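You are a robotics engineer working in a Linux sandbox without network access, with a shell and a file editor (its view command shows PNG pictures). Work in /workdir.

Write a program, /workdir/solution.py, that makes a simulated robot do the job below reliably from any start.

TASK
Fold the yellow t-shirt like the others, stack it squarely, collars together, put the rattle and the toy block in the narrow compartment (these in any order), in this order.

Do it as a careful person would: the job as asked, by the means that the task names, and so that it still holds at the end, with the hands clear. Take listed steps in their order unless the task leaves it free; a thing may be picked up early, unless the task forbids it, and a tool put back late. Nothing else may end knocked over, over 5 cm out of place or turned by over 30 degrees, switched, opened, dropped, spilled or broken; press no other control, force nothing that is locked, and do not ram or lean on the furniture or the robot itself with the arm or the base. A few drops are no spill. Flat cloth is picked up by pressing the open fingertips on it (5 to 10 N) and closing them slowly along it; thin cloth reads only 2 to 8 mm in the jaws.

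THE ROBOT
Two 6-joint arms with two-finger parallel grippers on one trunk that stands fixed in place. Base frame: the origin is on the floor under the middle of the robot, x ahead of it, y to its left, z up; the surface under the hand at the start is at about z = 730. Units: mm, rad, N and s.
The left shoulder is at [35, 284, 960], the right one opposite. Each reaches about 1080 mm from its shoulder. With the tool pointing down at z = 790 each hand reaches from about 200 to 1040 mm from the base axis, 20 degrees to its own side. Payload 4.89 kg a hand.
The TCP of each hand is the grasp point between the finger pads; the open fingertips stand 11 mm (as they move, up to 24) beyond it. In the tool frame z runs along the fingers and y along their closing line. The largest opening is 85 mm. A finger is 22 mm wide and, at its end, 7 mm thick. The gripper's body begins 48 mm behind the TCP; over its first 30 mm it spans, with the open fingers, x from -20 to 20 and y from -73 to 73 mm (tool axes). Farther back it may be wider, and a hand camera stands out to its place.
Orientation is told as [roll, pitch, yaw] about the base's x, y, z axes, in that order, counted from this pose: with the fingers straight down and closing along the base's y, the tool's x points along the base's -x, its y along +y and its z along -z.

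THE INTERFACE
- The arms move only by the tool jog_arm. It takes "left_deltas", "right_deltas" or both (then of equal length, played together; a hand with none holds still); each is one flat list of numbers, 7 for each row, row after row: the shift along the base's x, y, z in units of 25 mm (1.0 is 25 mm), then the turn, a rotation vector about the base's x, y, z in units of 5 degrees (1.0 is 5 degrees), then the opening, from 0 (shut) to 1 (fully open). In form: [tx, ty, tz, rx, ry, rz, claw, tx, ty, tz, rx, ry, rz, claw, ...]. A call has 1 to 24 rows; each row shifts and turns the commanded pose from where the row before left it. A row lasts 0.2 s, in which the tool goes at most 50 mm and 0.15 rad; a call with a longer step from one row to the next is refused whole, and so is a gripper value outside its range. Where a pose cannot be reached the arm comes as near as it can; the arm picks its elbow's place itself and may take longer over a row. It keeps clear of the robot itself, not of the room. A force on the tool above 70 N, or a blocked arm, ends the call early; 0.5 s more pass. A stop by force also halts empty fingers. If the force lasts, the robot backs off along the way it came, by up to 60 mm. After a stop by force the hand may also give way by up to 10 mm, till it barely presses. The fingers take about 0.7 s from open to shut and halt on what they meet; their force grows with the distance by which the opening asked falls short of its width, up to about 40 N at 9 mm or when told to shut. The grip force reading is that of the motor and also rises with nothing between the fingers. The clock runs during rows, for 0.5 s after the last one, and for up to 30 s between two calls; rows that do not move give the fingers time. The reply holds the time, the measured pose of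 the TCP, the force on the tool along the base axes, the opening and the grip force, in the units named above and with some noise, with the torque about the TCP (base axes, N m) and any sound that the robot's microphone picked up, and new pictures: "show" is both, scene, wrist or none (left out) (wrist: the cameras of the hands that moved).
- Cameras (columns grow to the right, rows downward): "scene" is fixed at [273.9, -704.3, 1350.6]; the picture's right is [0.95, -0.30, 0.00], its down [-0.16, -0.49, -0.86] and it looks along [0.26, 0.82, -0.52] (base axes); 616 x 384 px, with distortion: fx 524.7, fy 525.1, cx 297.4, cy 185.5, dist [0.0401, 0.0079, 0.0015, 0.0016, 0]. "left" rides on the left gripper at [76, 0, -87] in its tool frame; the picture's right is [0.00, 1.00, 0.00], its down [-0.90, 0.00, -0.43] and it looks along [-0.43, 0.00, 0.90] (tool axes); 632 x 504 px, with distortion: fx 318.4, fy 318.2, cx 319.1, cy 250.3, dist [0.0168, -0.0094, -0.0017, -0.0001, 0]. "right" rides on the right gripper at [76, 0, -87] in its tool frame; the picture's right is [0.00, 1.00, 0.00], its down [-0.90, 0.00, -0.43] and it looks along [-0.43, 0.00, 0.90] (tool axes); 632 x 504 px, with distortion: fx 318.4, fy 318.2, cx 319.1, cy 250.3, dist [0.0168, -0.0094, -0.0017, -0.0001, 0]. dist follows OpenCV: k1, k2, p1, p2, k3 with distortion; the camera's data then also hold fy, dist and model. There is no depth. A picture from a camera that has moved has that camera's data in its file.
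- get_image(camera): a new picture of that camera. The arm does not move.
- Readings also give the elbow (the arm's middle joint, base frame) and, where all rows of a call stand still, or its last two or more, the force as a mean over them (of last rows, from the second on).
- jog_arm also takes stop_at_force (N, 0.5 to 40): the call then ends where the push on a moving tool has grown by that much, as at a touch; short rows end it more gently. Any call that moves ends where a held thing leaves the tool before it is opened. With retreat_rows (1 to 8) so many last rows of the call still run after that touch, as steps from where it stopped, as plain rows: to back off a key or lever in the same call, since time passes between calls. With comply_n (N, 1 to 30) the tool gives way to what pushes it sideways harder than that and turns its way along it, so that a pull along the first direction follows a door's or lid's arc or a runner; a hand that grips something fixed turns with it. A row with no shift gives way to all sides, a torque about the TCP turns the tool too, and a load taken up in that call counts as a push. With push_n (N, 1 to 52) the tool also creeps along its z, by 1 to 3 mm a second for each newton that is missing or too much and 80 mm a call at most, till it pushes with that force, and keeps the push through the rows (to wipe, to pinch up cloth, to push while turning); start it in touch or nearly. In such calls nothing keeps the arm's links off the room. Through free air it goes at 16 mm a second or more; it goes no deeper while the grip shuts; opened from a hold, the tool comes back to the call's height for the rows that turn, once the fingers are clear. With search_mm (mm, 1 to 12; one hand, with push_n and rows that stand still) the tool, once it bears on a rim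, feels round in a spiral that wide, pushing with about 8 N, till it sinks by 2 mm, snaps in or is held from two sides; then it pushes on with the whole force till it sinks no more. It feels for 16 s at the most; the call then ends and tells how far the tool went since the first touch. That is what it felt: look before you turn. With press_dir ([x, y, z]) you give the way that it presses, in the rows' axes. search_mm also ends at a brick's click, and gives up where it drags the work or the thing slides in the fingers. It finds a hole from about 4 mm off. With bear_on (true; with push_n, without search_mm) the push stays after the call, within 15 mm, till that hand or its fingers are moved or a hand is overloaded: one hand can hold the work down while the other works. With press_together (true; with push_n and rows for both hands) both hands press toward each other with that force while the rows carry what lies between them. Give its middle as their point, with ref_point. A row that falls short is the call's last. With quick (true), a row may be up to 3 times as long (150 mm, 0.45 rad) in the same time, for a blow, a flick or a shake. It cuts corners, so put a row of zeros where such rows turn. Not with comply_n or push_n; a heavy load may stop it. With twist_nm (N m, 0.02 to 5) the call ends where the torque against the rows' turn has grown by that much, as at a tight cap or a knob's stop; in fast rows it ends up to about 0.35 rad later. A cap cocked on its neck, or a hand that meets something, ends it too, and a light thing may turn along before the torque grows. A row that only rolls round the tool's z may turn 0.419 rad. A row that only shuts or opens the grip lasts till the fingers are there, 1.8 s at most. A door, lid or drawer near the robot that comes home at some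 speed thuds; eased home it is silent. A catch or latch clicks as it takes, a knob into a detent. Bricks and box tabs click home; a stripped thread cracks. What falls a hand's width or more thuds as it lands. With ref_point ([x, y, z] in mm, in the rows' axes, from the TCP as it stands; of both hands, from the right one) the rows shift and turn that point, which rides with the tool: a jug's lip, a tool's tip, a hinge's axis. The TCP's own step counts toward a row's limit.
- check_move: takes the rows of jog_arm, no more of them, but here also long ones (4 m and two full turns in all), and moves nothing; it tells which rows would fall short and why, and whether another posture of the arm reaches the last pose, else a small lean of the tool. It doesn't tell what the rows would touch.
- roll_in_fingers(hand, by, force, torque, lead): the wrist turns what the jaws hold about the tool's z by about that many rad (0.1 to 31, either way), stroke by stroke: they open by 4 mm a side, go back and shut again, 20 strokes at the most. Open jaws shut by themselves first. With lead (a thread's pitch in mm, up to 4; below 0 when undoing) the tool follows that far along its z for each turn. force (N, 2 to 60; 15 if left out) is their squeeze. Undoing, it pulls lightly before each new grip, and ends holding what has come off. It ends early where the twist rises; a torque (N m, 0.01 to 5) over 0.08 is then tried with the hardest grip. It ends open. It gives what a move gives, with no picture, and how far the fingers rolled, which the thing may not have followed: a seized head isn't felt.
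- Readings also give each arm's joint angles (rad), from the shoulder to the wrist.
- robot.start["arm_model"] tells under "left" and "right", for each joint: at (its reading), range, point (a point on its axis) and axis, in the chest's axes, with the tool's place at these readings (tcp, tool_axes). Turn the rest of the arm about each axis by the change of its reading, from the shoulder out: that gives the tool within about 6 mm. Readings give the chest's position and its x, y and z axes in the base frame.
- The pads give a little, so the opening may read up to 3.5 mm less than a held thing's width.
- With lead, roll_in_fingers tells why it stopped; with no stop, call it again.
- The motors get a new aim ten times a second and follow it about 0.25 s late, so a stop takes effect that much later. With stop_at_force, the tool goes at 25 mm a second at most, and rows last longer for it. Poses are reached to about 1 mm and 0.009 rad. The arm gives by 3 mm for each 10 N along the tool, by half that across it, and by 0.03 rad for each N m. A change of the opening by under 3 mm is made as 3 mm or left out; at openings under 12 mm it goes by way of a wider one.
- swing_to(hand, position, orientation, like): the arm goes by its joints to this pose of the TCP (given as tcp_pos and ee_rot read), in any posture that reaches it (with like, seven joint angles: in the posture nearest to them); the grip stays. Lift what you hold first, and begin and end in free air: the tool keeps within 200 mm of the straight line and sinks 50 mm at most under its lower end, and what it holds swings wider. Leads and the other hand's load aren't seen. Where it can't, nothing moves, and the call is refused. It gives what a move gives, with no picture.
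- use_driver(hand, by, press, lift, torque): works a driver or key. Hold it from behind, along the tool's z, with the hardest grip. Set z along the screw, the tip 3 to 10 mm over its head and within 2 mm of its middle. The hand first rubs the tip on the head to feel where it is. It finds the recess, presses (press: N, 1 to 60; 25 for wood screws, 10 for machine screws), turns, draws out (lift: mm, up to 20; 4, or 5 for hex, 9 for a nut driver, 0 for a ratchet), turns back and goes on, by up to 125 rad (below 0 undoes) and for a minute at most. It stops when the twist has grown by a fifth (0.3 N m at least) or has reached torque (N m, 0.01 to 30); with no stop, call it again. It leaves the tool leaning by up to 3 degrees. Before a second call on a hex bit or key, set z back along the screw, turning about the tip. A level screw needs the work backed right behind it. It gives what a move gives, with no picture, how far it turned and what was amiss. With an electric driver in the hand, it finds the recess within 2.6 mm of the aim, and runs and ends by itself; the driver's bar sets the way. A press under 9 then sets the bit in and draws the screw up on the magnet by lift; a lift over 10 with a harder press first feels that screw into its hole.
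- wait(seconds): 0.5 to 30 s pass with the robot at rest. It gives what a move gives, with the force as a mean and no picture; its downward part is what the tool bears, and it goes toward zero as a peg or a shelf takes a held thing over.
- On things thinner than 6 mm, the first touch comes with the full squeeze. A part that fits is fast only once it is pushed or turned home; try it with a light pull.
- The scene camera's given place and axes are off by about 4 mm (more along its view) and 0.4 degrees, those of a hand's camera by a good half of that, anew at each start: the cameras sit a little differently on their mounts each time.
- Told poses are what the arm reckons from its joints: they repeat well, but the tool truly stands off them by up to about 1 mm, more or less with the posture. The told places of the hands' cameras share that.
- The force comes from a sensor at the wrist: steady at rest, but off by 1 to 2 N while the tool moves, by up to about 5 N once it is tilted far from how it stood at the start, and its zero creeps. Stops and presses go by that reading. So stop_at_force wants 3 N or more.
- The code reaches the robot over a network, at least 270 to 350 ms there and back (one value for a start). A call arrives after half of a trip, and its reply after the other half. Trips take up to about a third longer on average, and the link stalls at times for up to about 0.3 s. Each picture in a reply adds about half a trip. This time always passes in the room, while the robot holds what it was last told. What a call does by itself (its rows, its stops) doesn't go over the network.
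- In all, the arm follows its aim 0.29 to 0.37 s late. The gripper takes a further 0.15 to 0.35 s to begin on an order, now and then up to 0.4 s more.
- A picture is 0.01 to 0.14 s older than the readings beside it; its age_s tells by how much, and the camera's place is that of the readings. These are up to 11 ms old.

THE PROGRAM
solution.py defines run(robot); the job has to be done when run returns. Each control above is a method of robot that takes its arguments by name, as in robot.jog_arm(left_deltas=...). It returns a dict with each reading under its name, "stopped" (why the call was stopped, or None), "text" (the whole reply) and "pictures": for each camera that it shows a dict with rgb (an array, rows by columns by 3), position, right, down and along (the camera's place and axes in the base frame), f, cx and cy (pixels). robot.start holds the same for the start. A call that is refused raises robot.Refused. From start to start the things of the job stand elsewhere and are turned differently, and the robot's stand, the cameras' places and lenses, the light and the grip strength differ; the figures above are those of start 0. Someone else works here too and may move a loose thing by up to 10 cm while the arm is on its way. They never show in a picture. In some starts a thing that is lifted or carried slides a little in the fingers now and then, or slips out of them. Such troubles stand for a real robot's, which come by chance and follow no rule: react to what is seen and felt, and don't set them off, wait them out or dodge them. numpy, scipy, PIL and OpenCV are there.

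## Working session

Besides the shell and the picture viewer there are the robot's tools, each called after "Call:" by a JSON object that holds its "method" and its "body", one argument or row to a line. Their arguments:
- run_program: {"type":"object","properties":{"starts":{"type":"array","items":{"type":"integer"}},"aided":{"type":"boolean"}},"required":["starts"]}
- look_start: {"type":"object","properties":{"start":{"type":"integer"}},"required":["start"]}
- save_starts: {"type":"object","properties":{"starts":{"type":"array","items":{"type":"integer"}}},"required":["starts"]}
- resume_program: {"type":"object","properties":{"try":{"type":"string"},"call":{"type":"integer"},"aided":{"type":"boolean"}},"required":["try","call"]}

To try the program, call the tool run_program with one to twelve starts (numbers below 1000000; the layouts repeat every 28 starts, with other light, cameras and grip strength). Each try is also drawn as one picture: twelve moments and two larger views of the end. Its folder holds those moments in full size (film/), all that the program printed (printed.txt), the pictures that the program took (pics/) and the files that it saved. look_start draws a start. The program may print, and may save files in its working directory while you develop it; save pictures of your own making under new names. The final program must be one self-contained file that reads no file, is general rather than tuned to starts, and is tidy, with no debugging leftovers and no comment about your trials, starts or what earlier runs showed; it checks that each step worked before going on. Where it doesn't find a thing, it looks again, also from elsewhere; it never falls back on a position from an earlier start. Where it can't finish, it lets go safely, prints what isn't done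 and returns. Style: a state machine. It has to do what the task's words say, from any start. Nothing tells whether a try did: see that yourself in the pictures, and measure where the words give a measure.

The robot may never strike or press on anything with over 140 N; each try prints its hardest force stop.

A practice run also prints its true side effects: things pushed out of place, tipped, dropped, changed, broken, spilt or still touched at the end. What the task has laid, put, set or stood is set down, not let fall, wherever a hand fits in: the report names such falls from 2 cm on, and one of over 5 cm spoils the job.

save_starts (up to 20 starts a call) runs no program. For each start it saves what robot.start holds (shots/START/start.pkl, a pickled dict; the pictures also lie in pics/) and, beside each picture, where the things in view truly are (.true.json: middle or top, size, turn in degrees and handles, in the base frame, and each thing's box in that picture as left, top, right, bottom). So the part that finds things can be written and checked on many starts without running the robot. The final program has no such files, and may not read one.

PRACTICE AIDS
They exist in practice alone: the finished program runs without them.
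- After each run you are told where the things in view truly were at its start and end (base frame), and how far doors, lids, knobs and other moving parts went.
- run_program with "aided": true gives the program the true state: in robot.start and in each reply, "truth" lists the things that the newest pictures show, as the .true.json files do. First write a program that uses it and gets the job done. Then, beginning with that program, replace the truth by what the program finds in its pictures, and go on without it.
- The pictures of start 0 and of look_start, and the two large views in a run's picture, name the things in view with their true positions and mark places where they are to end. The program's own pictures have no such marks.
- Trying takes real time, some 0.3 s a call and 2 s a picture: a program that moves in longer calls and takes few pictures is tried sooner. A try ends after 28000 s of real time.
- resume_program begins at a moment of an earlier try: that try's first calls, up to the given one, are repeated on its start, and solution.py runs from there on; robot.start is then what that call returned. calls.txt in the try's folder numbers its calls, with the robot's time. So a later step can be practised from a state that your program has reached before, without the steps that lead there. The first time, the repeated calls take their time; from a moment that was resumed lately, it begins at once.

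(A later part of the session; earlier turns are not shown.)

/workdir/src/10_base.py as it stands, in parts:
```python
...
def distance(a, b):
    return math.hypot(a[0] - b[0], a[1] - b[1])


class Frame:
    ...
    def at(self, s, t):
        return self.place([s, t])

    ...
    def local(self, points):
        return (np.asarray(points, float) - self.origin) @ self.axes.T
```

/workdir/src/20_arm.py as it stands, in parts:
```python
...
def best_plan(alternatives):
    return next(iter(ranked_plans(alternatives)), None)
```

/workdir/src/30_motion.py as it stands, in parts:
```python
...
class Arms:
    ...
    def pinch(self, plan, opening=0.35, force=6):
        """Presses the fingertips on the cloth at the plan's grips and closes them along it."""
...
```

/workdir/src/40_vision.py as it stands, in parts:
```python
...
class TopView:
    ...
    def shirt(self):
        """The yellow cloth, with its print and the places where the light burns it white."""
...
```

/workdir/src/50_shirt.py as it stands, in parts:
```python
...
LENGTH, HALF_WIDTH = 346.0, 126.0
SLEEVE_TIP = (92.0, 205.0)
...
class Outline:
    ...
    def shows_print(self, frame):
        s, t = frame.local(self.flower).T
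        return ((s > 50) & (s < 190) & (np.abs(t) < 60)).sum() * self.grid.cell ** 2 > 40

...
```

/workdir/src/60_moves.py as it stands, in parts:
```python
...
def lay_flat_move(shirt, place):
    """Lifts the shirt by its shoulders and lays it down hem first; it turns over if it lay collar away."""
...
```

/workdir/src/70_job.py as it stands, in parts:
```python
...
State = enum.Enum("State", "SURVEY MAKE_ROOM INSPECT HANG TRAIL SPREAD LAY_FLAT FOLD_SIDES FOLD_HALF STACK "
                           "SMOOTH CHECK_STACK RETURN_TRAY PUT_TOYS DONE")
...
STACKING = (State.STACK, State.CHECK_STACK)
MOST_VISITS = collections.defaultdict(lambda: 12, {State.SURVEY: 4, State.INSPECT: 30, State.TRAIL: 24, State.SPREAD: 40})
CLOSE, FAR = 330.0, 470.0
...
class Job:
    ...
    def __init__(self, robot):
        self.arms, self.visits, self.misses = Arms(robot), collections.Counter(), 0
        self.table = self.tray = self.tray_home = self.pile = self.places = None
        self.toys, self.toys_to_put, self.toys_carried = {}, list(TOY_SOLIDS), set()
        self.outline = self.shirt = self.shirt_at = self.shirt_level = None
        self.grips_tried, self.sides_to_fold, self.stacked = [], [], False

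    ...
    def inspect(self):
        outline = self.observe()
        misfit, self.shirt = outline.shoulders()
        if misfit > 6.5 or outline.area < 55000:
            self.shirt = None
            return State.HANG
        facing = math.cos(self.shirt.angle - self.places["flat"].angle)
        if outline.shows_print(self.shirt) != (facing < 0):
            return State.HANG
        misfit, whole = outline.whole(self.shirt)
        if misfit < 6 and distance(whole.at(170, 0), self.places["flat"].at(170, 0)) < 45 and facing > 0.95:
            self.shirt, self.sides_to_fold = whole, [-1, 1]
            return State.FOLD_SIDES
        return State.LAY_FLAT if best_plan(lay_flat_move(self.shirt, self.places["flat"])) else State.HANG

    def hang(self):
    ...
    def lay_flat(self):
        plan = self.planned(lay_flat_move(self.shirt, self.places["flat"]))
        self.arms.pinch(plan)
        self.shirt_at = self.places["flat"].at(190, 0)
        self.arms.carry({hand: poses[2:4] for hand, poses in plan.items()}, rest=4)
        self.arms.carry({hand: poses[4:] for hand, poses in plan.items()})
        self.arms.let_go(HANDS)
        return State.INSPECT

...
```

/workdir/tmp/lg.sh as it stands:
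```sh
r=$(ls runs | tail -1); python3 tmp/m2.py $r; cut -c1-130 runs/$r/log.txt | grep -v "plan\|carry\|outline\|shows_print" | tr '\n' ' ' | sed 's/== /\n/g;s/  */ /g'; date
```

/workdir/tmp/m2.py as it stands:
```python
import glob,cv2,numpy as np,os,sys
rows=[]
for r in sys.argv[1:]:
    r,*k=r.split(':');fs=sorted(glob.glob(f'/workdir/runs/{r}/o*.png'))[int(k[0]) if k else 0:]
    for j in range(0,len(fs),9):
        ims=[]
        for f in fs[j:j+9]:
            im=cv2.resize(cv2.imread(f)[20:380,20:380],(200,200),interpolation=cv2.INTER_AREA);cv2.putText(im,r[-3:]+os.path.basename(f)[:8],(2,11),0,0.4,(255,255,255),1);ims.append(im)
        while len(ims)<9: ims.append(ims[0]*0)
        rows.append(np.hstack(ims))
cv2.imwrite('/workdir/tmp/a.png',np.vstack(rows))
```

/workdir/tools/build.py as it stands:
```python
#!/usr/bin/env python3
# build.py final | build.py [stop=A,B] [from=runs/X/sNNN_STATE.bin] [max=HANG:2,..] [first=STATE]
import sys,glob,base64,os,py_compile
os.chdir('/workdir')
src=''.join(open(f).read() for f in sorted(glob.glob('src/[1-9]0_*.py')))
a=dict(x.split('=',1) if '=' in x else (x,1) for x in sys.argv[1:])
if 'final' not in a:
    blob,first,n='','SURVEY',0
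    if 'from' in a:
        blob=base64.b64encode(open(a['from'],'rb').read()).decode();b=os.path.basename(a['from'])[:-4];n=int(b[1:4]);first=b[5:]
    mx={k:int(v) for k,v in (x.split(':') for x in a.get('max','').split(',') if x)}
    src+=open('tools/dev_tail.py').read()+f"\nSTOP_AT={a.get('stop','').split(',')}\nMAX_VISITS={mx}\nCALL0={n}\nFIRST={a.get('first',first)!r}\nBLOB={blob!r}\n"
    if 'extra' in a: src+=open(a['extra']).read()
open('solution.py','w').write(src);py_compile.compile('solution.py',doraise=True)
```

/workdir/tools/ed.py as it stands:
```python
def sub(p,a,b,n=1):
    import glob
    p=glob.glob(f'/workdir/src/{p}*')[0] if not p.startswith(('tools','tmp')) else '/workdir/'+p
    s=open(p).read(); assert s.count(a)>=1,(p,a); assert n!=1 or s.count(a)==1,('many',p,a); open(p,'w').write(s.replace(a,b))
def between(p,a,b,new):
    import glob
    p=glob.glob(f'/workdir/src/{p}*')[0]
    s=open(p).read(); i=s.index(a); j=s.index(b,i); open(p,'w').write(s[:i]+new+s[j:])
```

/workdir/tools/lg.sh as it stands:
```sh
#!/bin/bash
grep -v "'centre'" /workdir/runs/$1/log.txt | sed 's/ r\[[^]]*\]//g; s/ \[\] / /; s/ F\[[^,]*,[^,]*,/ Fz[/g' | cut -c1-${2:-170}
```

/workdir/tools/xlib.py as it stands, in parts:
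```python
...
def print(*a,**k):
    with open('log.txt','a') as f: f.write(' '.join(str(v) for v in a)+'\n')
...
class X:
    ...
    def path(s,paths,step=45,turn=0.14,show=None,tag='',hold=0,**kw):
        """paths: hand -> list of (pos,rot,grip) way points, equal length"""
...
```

View /workdir/tmp/a.png

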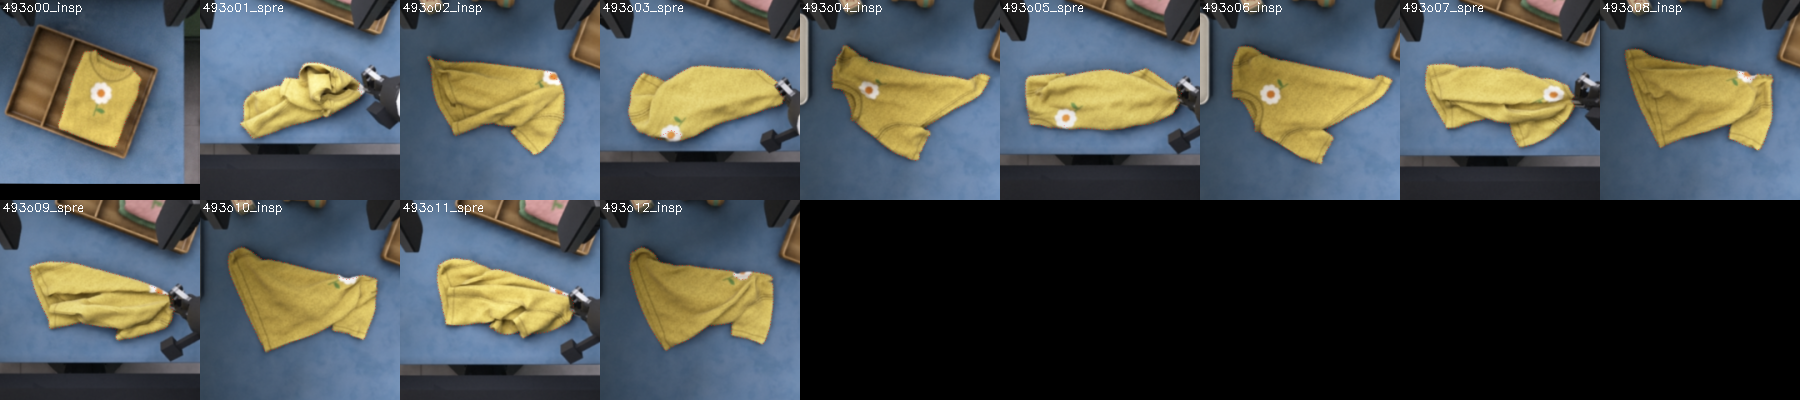

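```bash
cd /workdir && python3 - <<'E'
import sys;sys.path.insert(0,'tools')
from ed import *
between('70','''        """The right hand takes a corner''','        grips = [(tip + 18','''        """The right hand takes a corner: of a heap, one that sticks out; of a half-open shirt, the one that hung lowest;
        of an open shirt, one that will bring its back to the top."""
        outline = self.outline

        def merit(corner):
            tip, _, sticks_out = corner
            if self.shirt:
                side = 1 if outline.shows_print(self.shirt) else -1
                return -min(distance(tip, self.shirt.at(s, side * t)) for s, t in (SLEEVE_TIP, (LENGTH, HALF_WIDTH)))
            if self.visits[State.SPREAD]:
                return -self.places["spread"].local(tip)[0]
            return sticks_out + (outline.centre[1] - tip[1]) / 1500 + distance(tip, outline.centre) / 3000

''')
E
tools/build.py from=runs/042_start493/s104_MAKE_ROOM.bin max=HANG:6,TRAIL:4 extra=tmp/e4.py
```

```text
(no output)
```

Call:
{"method": "resume_program", "body": {
  "try": "042_start493",
  "call": 104
}}

```text
start 493: the program ran to its end; ended at 1067 s after 224 calls; force stops 0; side effects: none; picture: runs/047_start493/film.png
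truly, at the start (base frame, mm): baby t-shirt middle [316.0, -68.0, 753.0], its own corners (two of the hem, then the upper outer ends) [[365.0, -13.0, 765.0], [365.0, -164.0, 732.0], [219.0, -82.0, 731.0], [348.0, 7.0, 757.0]], the middle of its top edge [362.0, -2.0, 732.0], 25% lying open; rattle middle [690.0, 245.0, 748.0], turned -8.0 degrees; narrow compartment top [647.0, -20.0, 735.0], turned -111.0 degrees; toy block middle [679.0, 383.0, 750.0], turned 26.0 degrees; folded baby t-shirt middle [593.0, -172.0, 765.0], turned -109.0 degrees; folded baby t-shirt middle [590.0, -174.0, 745.0], turned -112.0 degrees; gift tray middle [608.0, -123.0, 743.0], turned -111.0 degrees; square plate middle [550.0, 590.0, 738.0], turned -90.0 degrees; leaflet middle [779.0, 690.0, 863.0], turned -90.0 degrees; boxwood sprig middle [543.0, 740.0, 798.0], turned -90.0 degrees
truly, at the end (base frame, mm): baby t-shirt middle [384.0, 214.0, 738.0], its own corners (two of the hem, then the upper outer ends) [[484.0, 372.0, 732.0], [575.0, 153.0, 733.0], [367.0, 17.0, 734.0], [275.0, 340.0, 732.0]], the middle of its top edge [258.0, 193.0, 732.0], 78% lying open; rattle middle [689.0, -36.0, 753.0], turned 69.0 degrees; narrow compartment top [647.0, -20.0, 735.0], turned -111.0 degrees; toy block middle [584.0, 3.0, 755.0], turned -21.0 degrees; napkin middle [313.0, 598.0, 748.0], its own corners [[339.0, 619.0, 731.0], [376.0, 553.0, 769.0], [311.0, 561.0, 781.0], [296.0, 687.0, 731.0]], 15% lying open; boxwood sprig middle [543.0, 740.0, 798.0], turned -90.0 degrees; pink spray rose middle [545.0, 803.0, 801.0], turned -90.0 degrees; walnut block middle [385.0, 808.0, 745.0], turned -90.0 degrees; tealight holder middle [270.0, 850.0, 741.0], turned -90.0 degrees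; stem vase middle [490.0, 838.0, 770.0], turned -90.0 degrees; stem rack middle [515.0, 808.0, 745.0], turned -90.0 degrees; square plate middle [550.0, 590.0, 738.0], turned -90.0 degrees; folded baby t-shirt middle [593.0, -172.0, 765.0], turned -109.0 degrees; folded baby t-shirt middle [590.0, -174.0, 745.0], turned -112.0 degrees
Not done: folding and stacking the shirt
```

```bash
cd /workdir && sh tmp/lg.sh
```

```text
MAKE_ROOM call 104 t=319 real 0 tray F(608 -121 -21) pile F(589 -171 -18) toys {'rattle': F(690 242 263), 'toy block': F(680 381 27)} edges [ 188. 883. -316. 
INSPECT call 104 t=319 real 0 shoulders (10.1 F(611 -86 -103)) 
HANG call 106 t=322 real 2 pinch right[606 -174 808 y45 l0] w1.9 
SPREAD call 112 t=349 real 106 pinch left[246 71 760 y6 l19] w6.5 
INSPECT call 121 t=380 real 218 shoulders (9.2 F(541 177 156)) 
HANG call 124 t=386 real 224 pinch right[353 170 757 y57 l0] w3.7 
SPREAD call 130 t=409 real 286 pinch left[364 133 758 y-28 l0] w3.7 
INSPECT call 139 t=435 real 419 shoulders (10.3 F(576 317 185)) 
HANG call 142 t=441 real 427 pinch right[321 200 756 y83 l0] w2.8 
SPREAD call 148 t=464 real 493 pinch left[270 166 756 y30 l0] w2.5 
INSPECT call 157 t=490 real 614 shoulders (2.8 F(386 383 -55)) whole (19.8 F(536 438 -116)) 
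LAY_FLAT call 160 t=497 real 621 pinch left[524 404 759 y10 l0] w4.3 right[321 262 756 y60 l1] w2.5 
INSPECT call 168 t=527 real 725 shoulders (2.4 F(245 186 8)) whole (14.7 F(231 134 23)) 
LAY_FLAT call 171 t=535 real 731 pinch left[290 321 759 y58 l30] w5.9 right[325 71 756 y124 l0] w2.5 
INSPECT call 179 t=569 real 837 shoulders (2.5 F(242 191 8)) whole (14.4 F(236 123 26)) 
LAY_FLAT call 182 t=576 real 843 pinch left[287 326 760 y58 l30] w6.5 right[322 76 756 y123 l0] w2.8 
INSPECT call 190 t=610 real 947 shoulders (3.3 F(246 185 9)) whole (14.1 F(239 119 27)) 
LAY_FLAT call 193 t=618 real 955 pinch left[289 322 759 y59 l30] w6.5 right[328 72 756 y124 l0] w3.1 
INSPECT call 201 t=651 real 1055 shoulders (3.0 F(242 190 7)) whole (13.9 F(235 121 27)) 
LAY_FLAT call 204 t=659 real 1060 pinch left[291 323 759 y57 l30] w4.3 right[318 73 756 y122 l0] w2.5 
INSPECT call 212 t=686 real 1132 shoulders (2.7 F(240 189 7)) whole (14.3 F(233 122 27)) 
LAY_FLAT call 215 t=693 real 1138 pinch left[287 324 760 y57 l30] w6.5 right[318 73 756 y122 l0] w2.5 
INSPECT call 223 t=727 real 1238 shoulders (3.2 F(239 190 7)) whole (14.9 F(233 119 27)) 
LAY_FLAT call 226 t=735 real 1244 pinch left[287 324 759 y57 l30] w6.5 right[318 74 756 y122 l1] w2.8 
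INSPECT call 234 t=765 real 1334 shoulders (3.0 F(240 187 8)) whole (13.5 F(235 120 27)) 
LAY_FLAT call 237 t=772 real 1340 pinch left[286 323 759 y58 l30] w4.3 right[319 73 756 y123 l0] w2.5 
INSPECT call 245 t=803 real 1439 shoulders (3.1 F(240 187 8)) whole (13.8 F(234 122 27)) 
LAY_FLAT call 248 t=810 real 1446 pinch left[287 323 759 y58 l30] w4.3 right[320 72 756 y123 l0] w2.8 
INSPECT call 256 t=840 real 1553 shoulders (2.9 F(241 185 9)) whole (14.3 F(239 114 29)) 
LAY_FLAT call 259 t=848 real 1560 pinch left[285 321 759 y59 l30] w6.5 right[322 72 756 y124 l0] w2.5 
INSPECT call 267 t=878 real 1661 shoulders (3.4 F(245 184 9)) whole (16.2 F(232 121 26)) 
LAY_FLAT call 270 t=886 real 1667 pinch left[288 320 759 y59 l30] w5.9 right[326 70 756 y124 l0] w2.5 
INSPECT call 278 t=920 real 1797 shoulders (4.1 F(245 189 8)) whole (18.3 F(229 123 26)) 
LAY_FLAT call 281 t=928 real 1805 pinch left[290 326 759 y58 l30] w4.7 right[325 75 756 y123 l0] w2.8 
INSPECT call 289 t=958 real 1916 shoulders (4.6 F(242 189 9)) whole (18.5 F(227 120 26)) 
RETURN_TRAY call 292 t=966 real 1923 
PUT_TOYS call 292 t=966 real 1923 
PUT_TOYS call 308 t=1007 real 1965 
PUT_TOYS call 325 t=1057 real 2026 end call 328 t=1067 real 2036 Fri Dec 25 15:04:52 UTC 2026
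```

View /workdir/tmp/a.png

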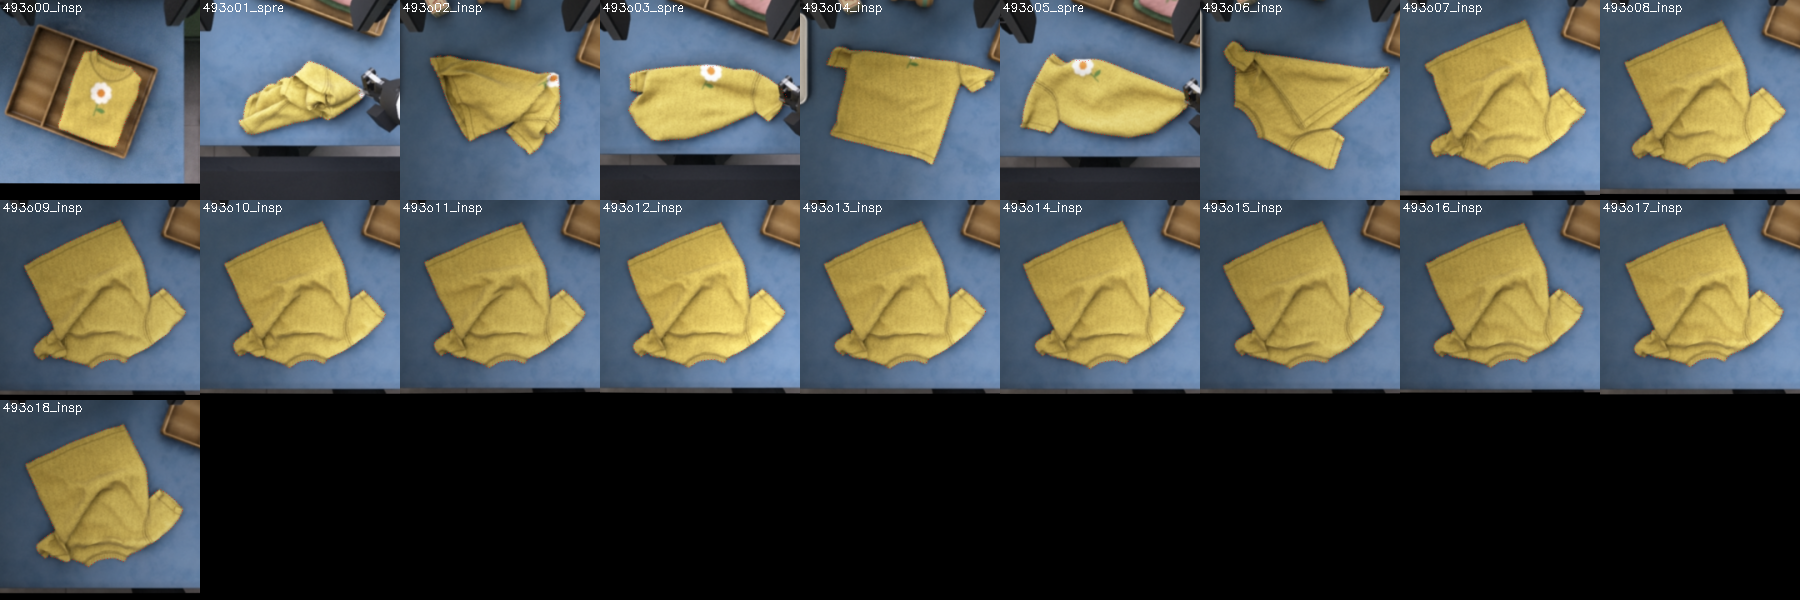

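```bash
cd /workdir && python3 - <<'E'
import sys;sys.path.insert(0,'tools')
from ed import *
sub('70','''        return State.LAY_FLAT if best_plan(lay_flat_move(self.shirt, self.places["flat"])) else State.HANG
''','''        return State.LAY_FLAT if self.lays < 2 and best_plan(lay_flat_move(self.shirt, self.places["flat"])) else State.HANG
''')
sub('70','''        outline = self.outline

        def merit''','''        outline, self.lays = self.outline, 0

        def merit''')
sub('70','''        self.arms.pinch(plan)
        self.shirt_at = self.places["flat"].at(190, 0)
''','''        self.arms.pinch(plan)
        self.lays += 1
        self.shirt_at = self.places["flat"].at(190, 0)
''')
sub('70','self.grips_tried, self.sides_to_fold, self.stacked = [], [], False','self.grips_tried, self.lays, self.sides_to_fold, self.stacked = [], 0, [], False')
sub('70','{State.SURVEY: 4, State.INSPECT: 30, State.TRAIL: 24, State.SPREAD: 40}','{State.SURVEY: 4, State.INSPECT: 48, State.HANG: 20, State.SPREAD: 32}')
E
ls runs/047_start493/*.bin | xargs -n1 basename | head -14 | tr '\n' ' '; tools/build.py from=runs/047_start493/s179_INSPECT.bin max=HANG:5,TRAIL:4,LAY_FLAT:6 extra=tmp/e4.py
```

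```text
s104_INSPECT.bin s104_MAKE_ROOM.bin s106_HANG.bin s112_SPREAD.bin s121_INSPECT.bin s124_HANG.bin s130_SPREAD.bin s139_INSPECT.bin s142_HANG.bin s148_SPREAD.bin s157_INSPECT.bin s160_LAY_FLAT.bin s168_INSPECT.bin s171_LAY_FLAT.bin xargs: basename: terminated by signal 13
```

Call:
{"method": "resume_program", "body": {
  "try": "047_start493",
  "call": 179
}}

```text
start 493: the program ran to its end; ended at 1042 s after 152 calls; force stops 0; side effects: none; picture: runs/048_start493/film.png
truly, at the start (base frame, mm): baby t-shirt middle [316.0, -68.0, 753.0], its own corners (two of the hem, then the upper outer ends) [[365.0, -13.0, 765.0], [365.0, -164.0, 732.0], [219.0, -82.0, 731.0], [348.0, 7.0, 757.0]], the middle of its top edge [362.0, -2.0, 732.0], 25% lying open; rattle middle [690.0, 245.0, 748.0], turned -8.0 degrees; narrow compartment top [647.0, -20.0, 735.0], turned -111.0 degrees; toy block middle [679.0, 383.0, 750.0], turned 26.0 degrees; folded baby t-shirt middle [593.0, -172.0, 765.0], turned -109.0 degrees; folded baby t-shirt middle [590.0, -174.0, 745.0], turned -112.0 degrees; gift tray middle [608.0, -123.0, 743.0], turned -111.0 degrees; square plate middle [550.0, 590.0, 738.0], turned -90.0 degrees; leaflet middle [779.0, 690.0, 863.0], turned -90.0 degrees; boxwood sprig middle [543.0, 740.0, 798.0], turned -90.0 degrees
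truly, at the end (base frame, mm): baby t-shirt middle [581.0, -163.0, 787.0], its own corners (two of the hem, then the upper outer ends) [[654.0, -136.0, 780.0], [634.0, -218.0, 786.0], [616.0, -154.0, 795.0], [603.0, -137.0, 785.0]], the middle of its top edge [669.0, -200.0, 777.0], 31% lying open; rattle middle [689.0, -38.0, 753.0], turned 68.0 degrees; narrow compartment top [647.0, -20.0, 735.0], turned -111.0 degrees; toy block middle [582.0, 3.0, 755.0], turned -20.0 degrees; boxwood sprig middle [543.0, 740.0, 798.0], turned -90.0 degrees; napkin middle [313.0, 598.0, 748.0], its own corners [[339.0, 619.0, 731.0], [376.0, 553.0, 769.0], [311.0, 561.0, 781.0], [296.0, 687.0, 731.0]], 15% lying open; pink spray rose middle [545.0, 803.0, 801.0], turned -90.0 degrees; walnut block middle [385.0, 808.0, 745.0], turned -90.0 degrees; tealight holder middle [270.0, 850.0, 741.0], turned -90.0 degrees; stem vase middle [490.0, 838.0, 770.0], turned -90.0 degrees; stem rack middle [515.0, 808.0, 745.0], turned -90.0 degrees; square plate middle [550.0, 590.0, 738.0], turned -90.0 degrees; folded baby t-shirt middle [593.0, -172.0, 765.0], turned -109.0 degrees; folded baby t-shirt middle [590.0, -174.0, 745.0], turned -112.0 degrees
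The job is done.
```

```bash
cd /workdir && sh tmp/lg.sh
```

```text
INSPECT call 179 t=569 real 0 shoulders (2.4 F(242 190 8)) whole (14.6 F(234 124 26)) 
LAY_FLAT call 182 t=576 real 5 pinch left[287 325 759 y58 l30] w5.9 right[322 76 756 y124 l0] w3.1 
INSPECT call 190 t=606 real 87 shoulders (3.0 F(244 187 9)) whole (13.7 F(240 118 27)) 
LAY_FLAT call 193 t=614 real 91 pinch left[287 324 759 y59 l30] w5.6 right[326 74 756 y124 l0] w3.7 
INSPECT call 201 t=645 real 177 shoulders (4.3 F(270 107 26)) whole (16.1 F(238 110 29)) 
HANG call 204 t=652 real 183 pinch right[564 162 756 y45 l0] w3.1 
SPREAD call 210 t=681 real 244 pinch left[386 139 758 y-14 l0] w5.6 
INSPECT call 219 t=709 real 371 shoulders (5.9 F(449 417 -67)) whole (25.3 F(582 438 -124)) 
LAY_FLAT call 222 t=716 real 377 pinch left[589 408 755 y-2 l0] w1.6 right[360 311 756 y48 l1] w4.7 
INSPECT call 230 t=746 real 476 shoulders (3.2 F(241 183 9)) whole (2.7 F(240 183 7)) 
FOLD_SIDES call 233 t=754 real 485 pinch left[584 113 756 y8 l0] w5.3 right[359 15 756 y8 l0] w3.1 
FOLD_SIDES call 244 t=786 real 586 pinch left[318 335 758 y8 l10] w5.3 right[557 332 756 y7 l0] w3.1 
FOLD_HALF call 255 t=819 real 703 squared (F(420 206 7) 352.0 160.1) pinch left[572 279 757 y-83 l0] w2.5 right[594 173 758 y97 l10] w2.5 
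STACK call 263 t=842 real 803 squared (F(335 197 10) 174.4 162.7) pinch left[398 268 762 y-80 l0] w7.1 right[414 153 762 y101 l0] w7.1 tray F(607 -122 -20) pile F(590 -172 -18) toys {'rattle': F(690 242 263), 'toy block': F(680 381 27)} edges [ 188. 883. -316. 
SMOOTH call 277 t=886 real 977 
CHECK_STACK call 284 t=915 real 1073 squared (F(590 -169 161) 190.6 170.6) RESULT edges [-7. -3. 6. 5.] turn -1.4 
RETURN_TRAY call 296 t=946 real 1110 
PUT_TOYS call 296 t=946 real 1110 
PUT_TOYS call 311 t=984 real 1159 
PUT_TOYS call 328 t=1032 real 1218 end call 331 t=1042 real 1230 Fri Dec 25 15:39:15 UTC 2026
```

View /workdir/tmp/a.png

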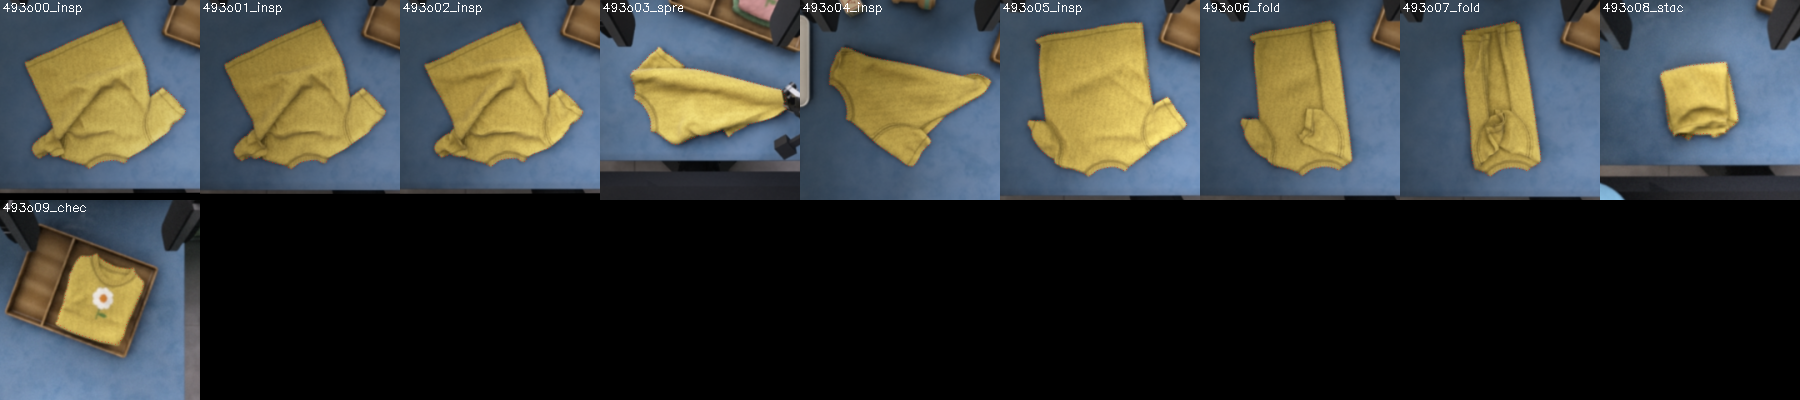

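```bash
cd /workdir && for s in 496 489 498; do echo "--- $s"; grep -n -B4 -A5 '!!' runs/042_start$s/log.txt | cut -c1-210; done; head -5 runs/042_start496/calls.txt | cut -c1-200
```

```text
--- 496
70-    carry right[806 -2 800 y76 l0] w39.9
71-    plan right [689 -50 766 y-0 l0] [534 -52 766 y1 l0]
72-== RETURN_TRAY call 143 t=411 real 1429
73-== PUT_TOYS call 145 t=413 real 1432
74:  !! Missed the toy block was missed | line 1394
75-== PUT_TOYS call 157 t=436 real 1451
76-    carry right[688 15 801 y182 l0] w35.6
77-== PUT_TOYS call 174 t=484 real 1491
78-    carry left[717 -11 801 y-88 l0] w39.9
79-== PUT_TOYS call 190 t=529 real 1529
--- 489
1-== SURVEY call 0 t=0 real 0
2-    tray F(849 -271 -1) pile F(848 -324 2) toys {'rattle': F(984 -1 294), 'toy block': F(830 95 64)} edges [ 436. 1135. -434.] None
3-== MAKE_ROOM call 14 t=27 real 26
4:  !! Missed the toy block was missed | line 1265
5-== MAKE_ROOM call 21 t=45 real 41
6-    carry left[869 259 801 y-25 l0] w39.9
7-    tray F(849 -271 -1) pile F(848 -324 2) toys {'rattle': F(987 -1 295), 'toy block': F(868 256 65)} edges [ 436. 1135. -434.] {'trail': F(568 -2 0), 'spread': F(676 130 20), 'flat': F(460 58 0)}
8-== INSPECT call 38 t=87 real 82
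9-    outline [ 585. -263.] area 24480 pic 11
--- 498
67-RESULT edges [ 1.  1. 11.  7.] turn 0.2
68-== RETURN_TRAY call 117 t=353 real 1335
69-== PUT_TOYS call 117 t=353 real 1335
70-    carry left[724 46 801 y-91 l0] w40.0
71:  !! Setback the toy has slipped from the fingers | line 1394
72-== PUT_TOYS call 132 t=396 real 1381
73-    carry right[664 64 800 y179 l0] w35.2
74-== PUT_TOYS call 149 t=446 real 1423
75-end call 153 t=457 real 1431
1 2.2 s jog_arm
2 4.3 s jog_arm
3 8.3 s jog_arm
4 10.4 s jog_arm
5 10.7 s get_image
```

```bash
cd /workdir && ls runs/042_start496/pics | grep png | tail -14 | tr '\n' ' '; ls runs/042_start498/pics | grep png | tail -12 | tr '\n' ' '; python3 - <<'E'
import glob,cv2,numpy as np,os
rows=[]
for r,lo,hi in (('042_start496',146,178),('042_start498',119,153),('042_start489',14,36)):
    fs=[f for f in sorted(glob.glob(f'/workdir/runs/{r}/pics/*.png')) if lo<=int(os.path.basename(f)[:3])<=hi][:6]
    ims=[]
    for f in fs:
        im=cv2.resize(cv2.imread(f)[::-1,::-1],(316,252),interpolation=cv2.INTER_AREA);cv2.putText(im,r[-3:]+' '+os.path.basename(f)[:8],(2,11),0,0.4,(255,255,255),1);ims.append(im)
    while len(ims)<6: ims.append(ims[0]*0)
    rows.append(np.hstack(ims))
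cv2.imwrite('/workdir/tmp/a.png',np.vstack(rows))
E
```

```text
156_left.png 159_right.png 162_right.png 181_right.png 183_right.png 187_left.png 189_left.png 198_right.png 201_left.png 204_right.png 217_right.png 220_left.png 222_left.png 234_right.png 119_right.png 140_right.png 143_right.png 146_left.png 149_right.png 153_right.png 156_left.png 158_left.png 171_right.png 174_left.png 178_right.png 190_right.png 
```

View /workdir/tmp/a.png

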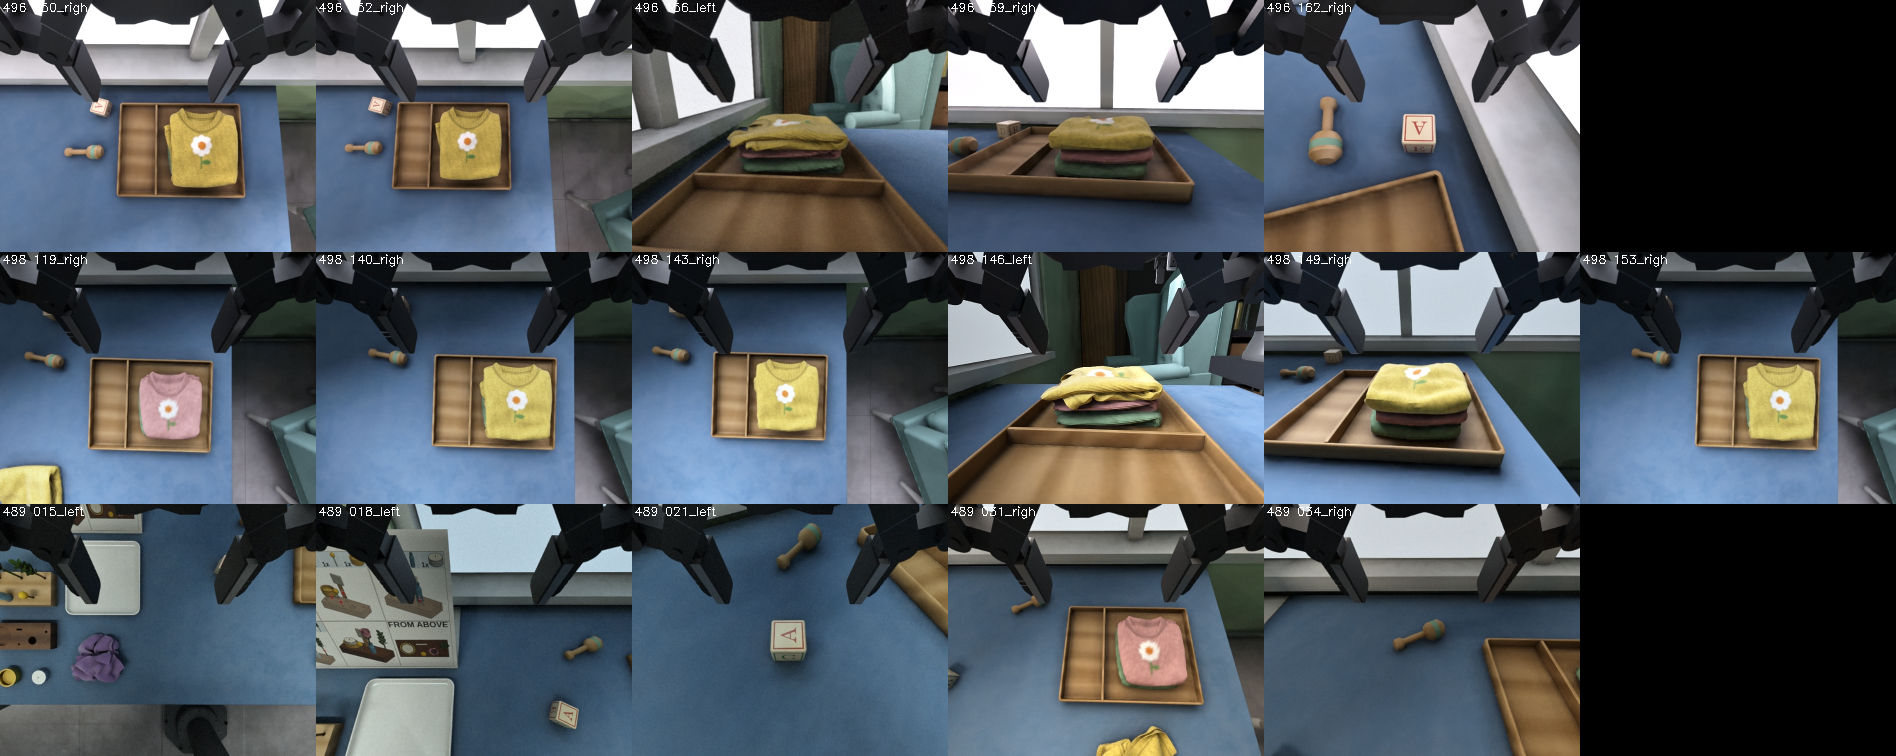

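```bash
cd /workdir && cp -r src bak/src_1545 && tools/build.py final && cat > tmp/un.py <<'E'
import ast,re,collections
s=open('/workdir/solution.py').read();t=ast.parse(s)
words=collections.Counter(re.findall(r'[A-Za-z_]\w*',s))
for n in ast.walk(t):
    if isinstance(n,(ast.FunctionDef,ast.ClassDef)) and words[n.name]<2 and words[n.name.upper()]<2: print('unused def',n.name)
    if isinstance(n,ast.Name) and isinstance(n.ctx,ast.Store) and words[n.id]<2: print('unused name',n.id)
    if isinstance(n,ast.Attribute) and isinstance(n.ctx,ast.Store) and words[n.attr]<2: print('unused attr',n.attr)
    if isinstance(n,ast.FunctionDef):
        loads={m.id for m in ast.walk(n) if isinstance(m,ast.Name) and isinstance(m.ctx,ast.Load)}
        st={m.id for m in ast.walk(n) if isinstance(m,ast.Name) and isinstance(m.ctx,ast.Store)}|{a.arg for a in n.args.args}
        u=st-loads-{'_','self'}
        if u: print('unused local',n.name,u)
attr_loads={n.attr for n in ast.walk(t) if isinstance(n,ast.Attribute) and isinstance(n.ctx,ast.Load)}
print('attrs never read',{n.attr for n in ast.walk(t) if isinstance(n,ast.Attribute) and isinstance(n.ctx,ast.Store)}-attr_loads)
L=s.split('\n');print(len(L),'lines; longest',sorted((len(l) for l in L),reverse=True)[:12]);print([l.strip() for l in L if '#' in l and '-----' not in l])
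print(re.findall(r'open\(|print\(|imwrite|pickle|truth',s))
E
python3 tmp/un.py; grep -n "tilt" solution.py | head -20
```

```text
attrs never read set()
1665 lines; longest [137, 137, 135, 134, 132, 131, 129, 129, 128, 127, 127, 126]
["# The tray's frame points the way the collars do; the narrow compartment lies at one of its ends.", "# In the shirt's frame s runs from the tips of the collar to the hem.", '# The ways of a fold, as (share of the distance, share of the height).', '# ---- finding things', '# ---- making room', '# ---- the toys', '# ---- spreading the shirt', '# ---- folding and stacking', '# ---- when something goes wrong']
['print(', 'print(', 'print(', 'print(', 'print(', 'print(', 'print(', 'print(']
4:[x, y, z, yaw, lean_x, lean_y]: the lean is the tilt of the fingers from straight down, as a
5:level vector that points the way they tilt.
216:    """(tilt, pose) from which the hand's camera looks at the point, as nearly from above as it can."""
218:    for tilt in np.radians([0, 7, 14, 21, 28, 35, 42, 49]):
220:            pose = pose_at(point - height * math.sin(tilt) * heading(way), TABLE + height * math.cos(tilt),
221:                           way, (tilt - CAMERA_TILT) * heading(way))
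224:                return tilt + 0.5 * abs(way), pose
230:Stop = collections.namedtuple("Stop", "point z turn tilt", defaults=(0.0, (0.0, 0.0)))
236:    A stop's turn and tilt are counted from the grip. The closing direction may be
272:        for point, z, turn, tilt in (Stop(*stop) for stop in self.stops):
274:            wanted = pose_at(point + spin.place(grip[:2] - self.point), z, grip[3] + turn, spin.place(grip[4:]) + tilt)
```

```bash
cd /workdir && wc -l solution.py && grep -n "tilt" solution.py | head -40 && cat tools/build.py
```

```text
1664 solution.py
4:[x, y, z, yaw, lean_x, lean_y]: the lean is the tilt of the fingers from straight down, as a
5:level vector that points the way they tilt.
216:    """(tilt, pose) from which the hand's camera looks at the point, as nearly from above as it can."""
218:    for tilt in np.radians([0, 7, 14, 21, 28, 35, 42, 49]):
220:            pose = pose_at(point - height * math.sin(tilt) * heading(way), TABLE + height * math.cos(tilt),
221:                           way, (tilt - CAMERA_TILT) * heading(way))
224:                return tilt + 0.5 * abs(way), pose
230:Stop = collections.namedtuple("Stop", "point z turn tilt", defaults=(0.0, (0.0, 0.0)))
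236:    A stop's turn and tilt are counted from the grip. The closing direction may be
272:        for point, z, turn, tilt in (Stop(*stop) for stop in self.stops):
274:            wanted = pose_at(point + spin.place(grip[:2] - self.point), z, grip[3] + turn, spin.place(grip[4:]) + tilt)
#!/usr/bin/env python3
# build.py final | build.py [stop=A,B] [from=runs/X/sNNN_STATE.bin] [max=HANG:2,..] [first=STATE]
import sys,glob,base64,os,py_compile
os.chdir('/workdir')
src=''.join(open(f).read() for f in sorted(glob.glob('src/[1-9]0_*.py')))
a=dict(x.split('=',1) if '=' in x else (x,1) for x in sys.argv[1:])
if 'final' not in a:
    blob,first,n='','SURVEY',0
    if 'from' in a:
        blob=base64.b64encode(open(a['from'],'rb').read()).decode();b=os.path.basename(a['from'])[:-4];n=int(b[1:4]);first=b[5:]
    mx={k:int(v) for k,v in (x.split(':') for x in a.get('max','').split(',') if x)}
    src+=open('tools/dev_tail.py').read()+f"\nSTOP_AT={a.get('stop','').split(',')}\nMAX_VISITS={mx}\nCALL0={n}\nFIRST={a.get('first',first)!r}\nBLOB={blob!r}\n"
    if 'extra' in a: src+=open(a['extra']).read()
open('solution.py','w').write(src);py_compile.compile('solution.py',doraise=True)
```

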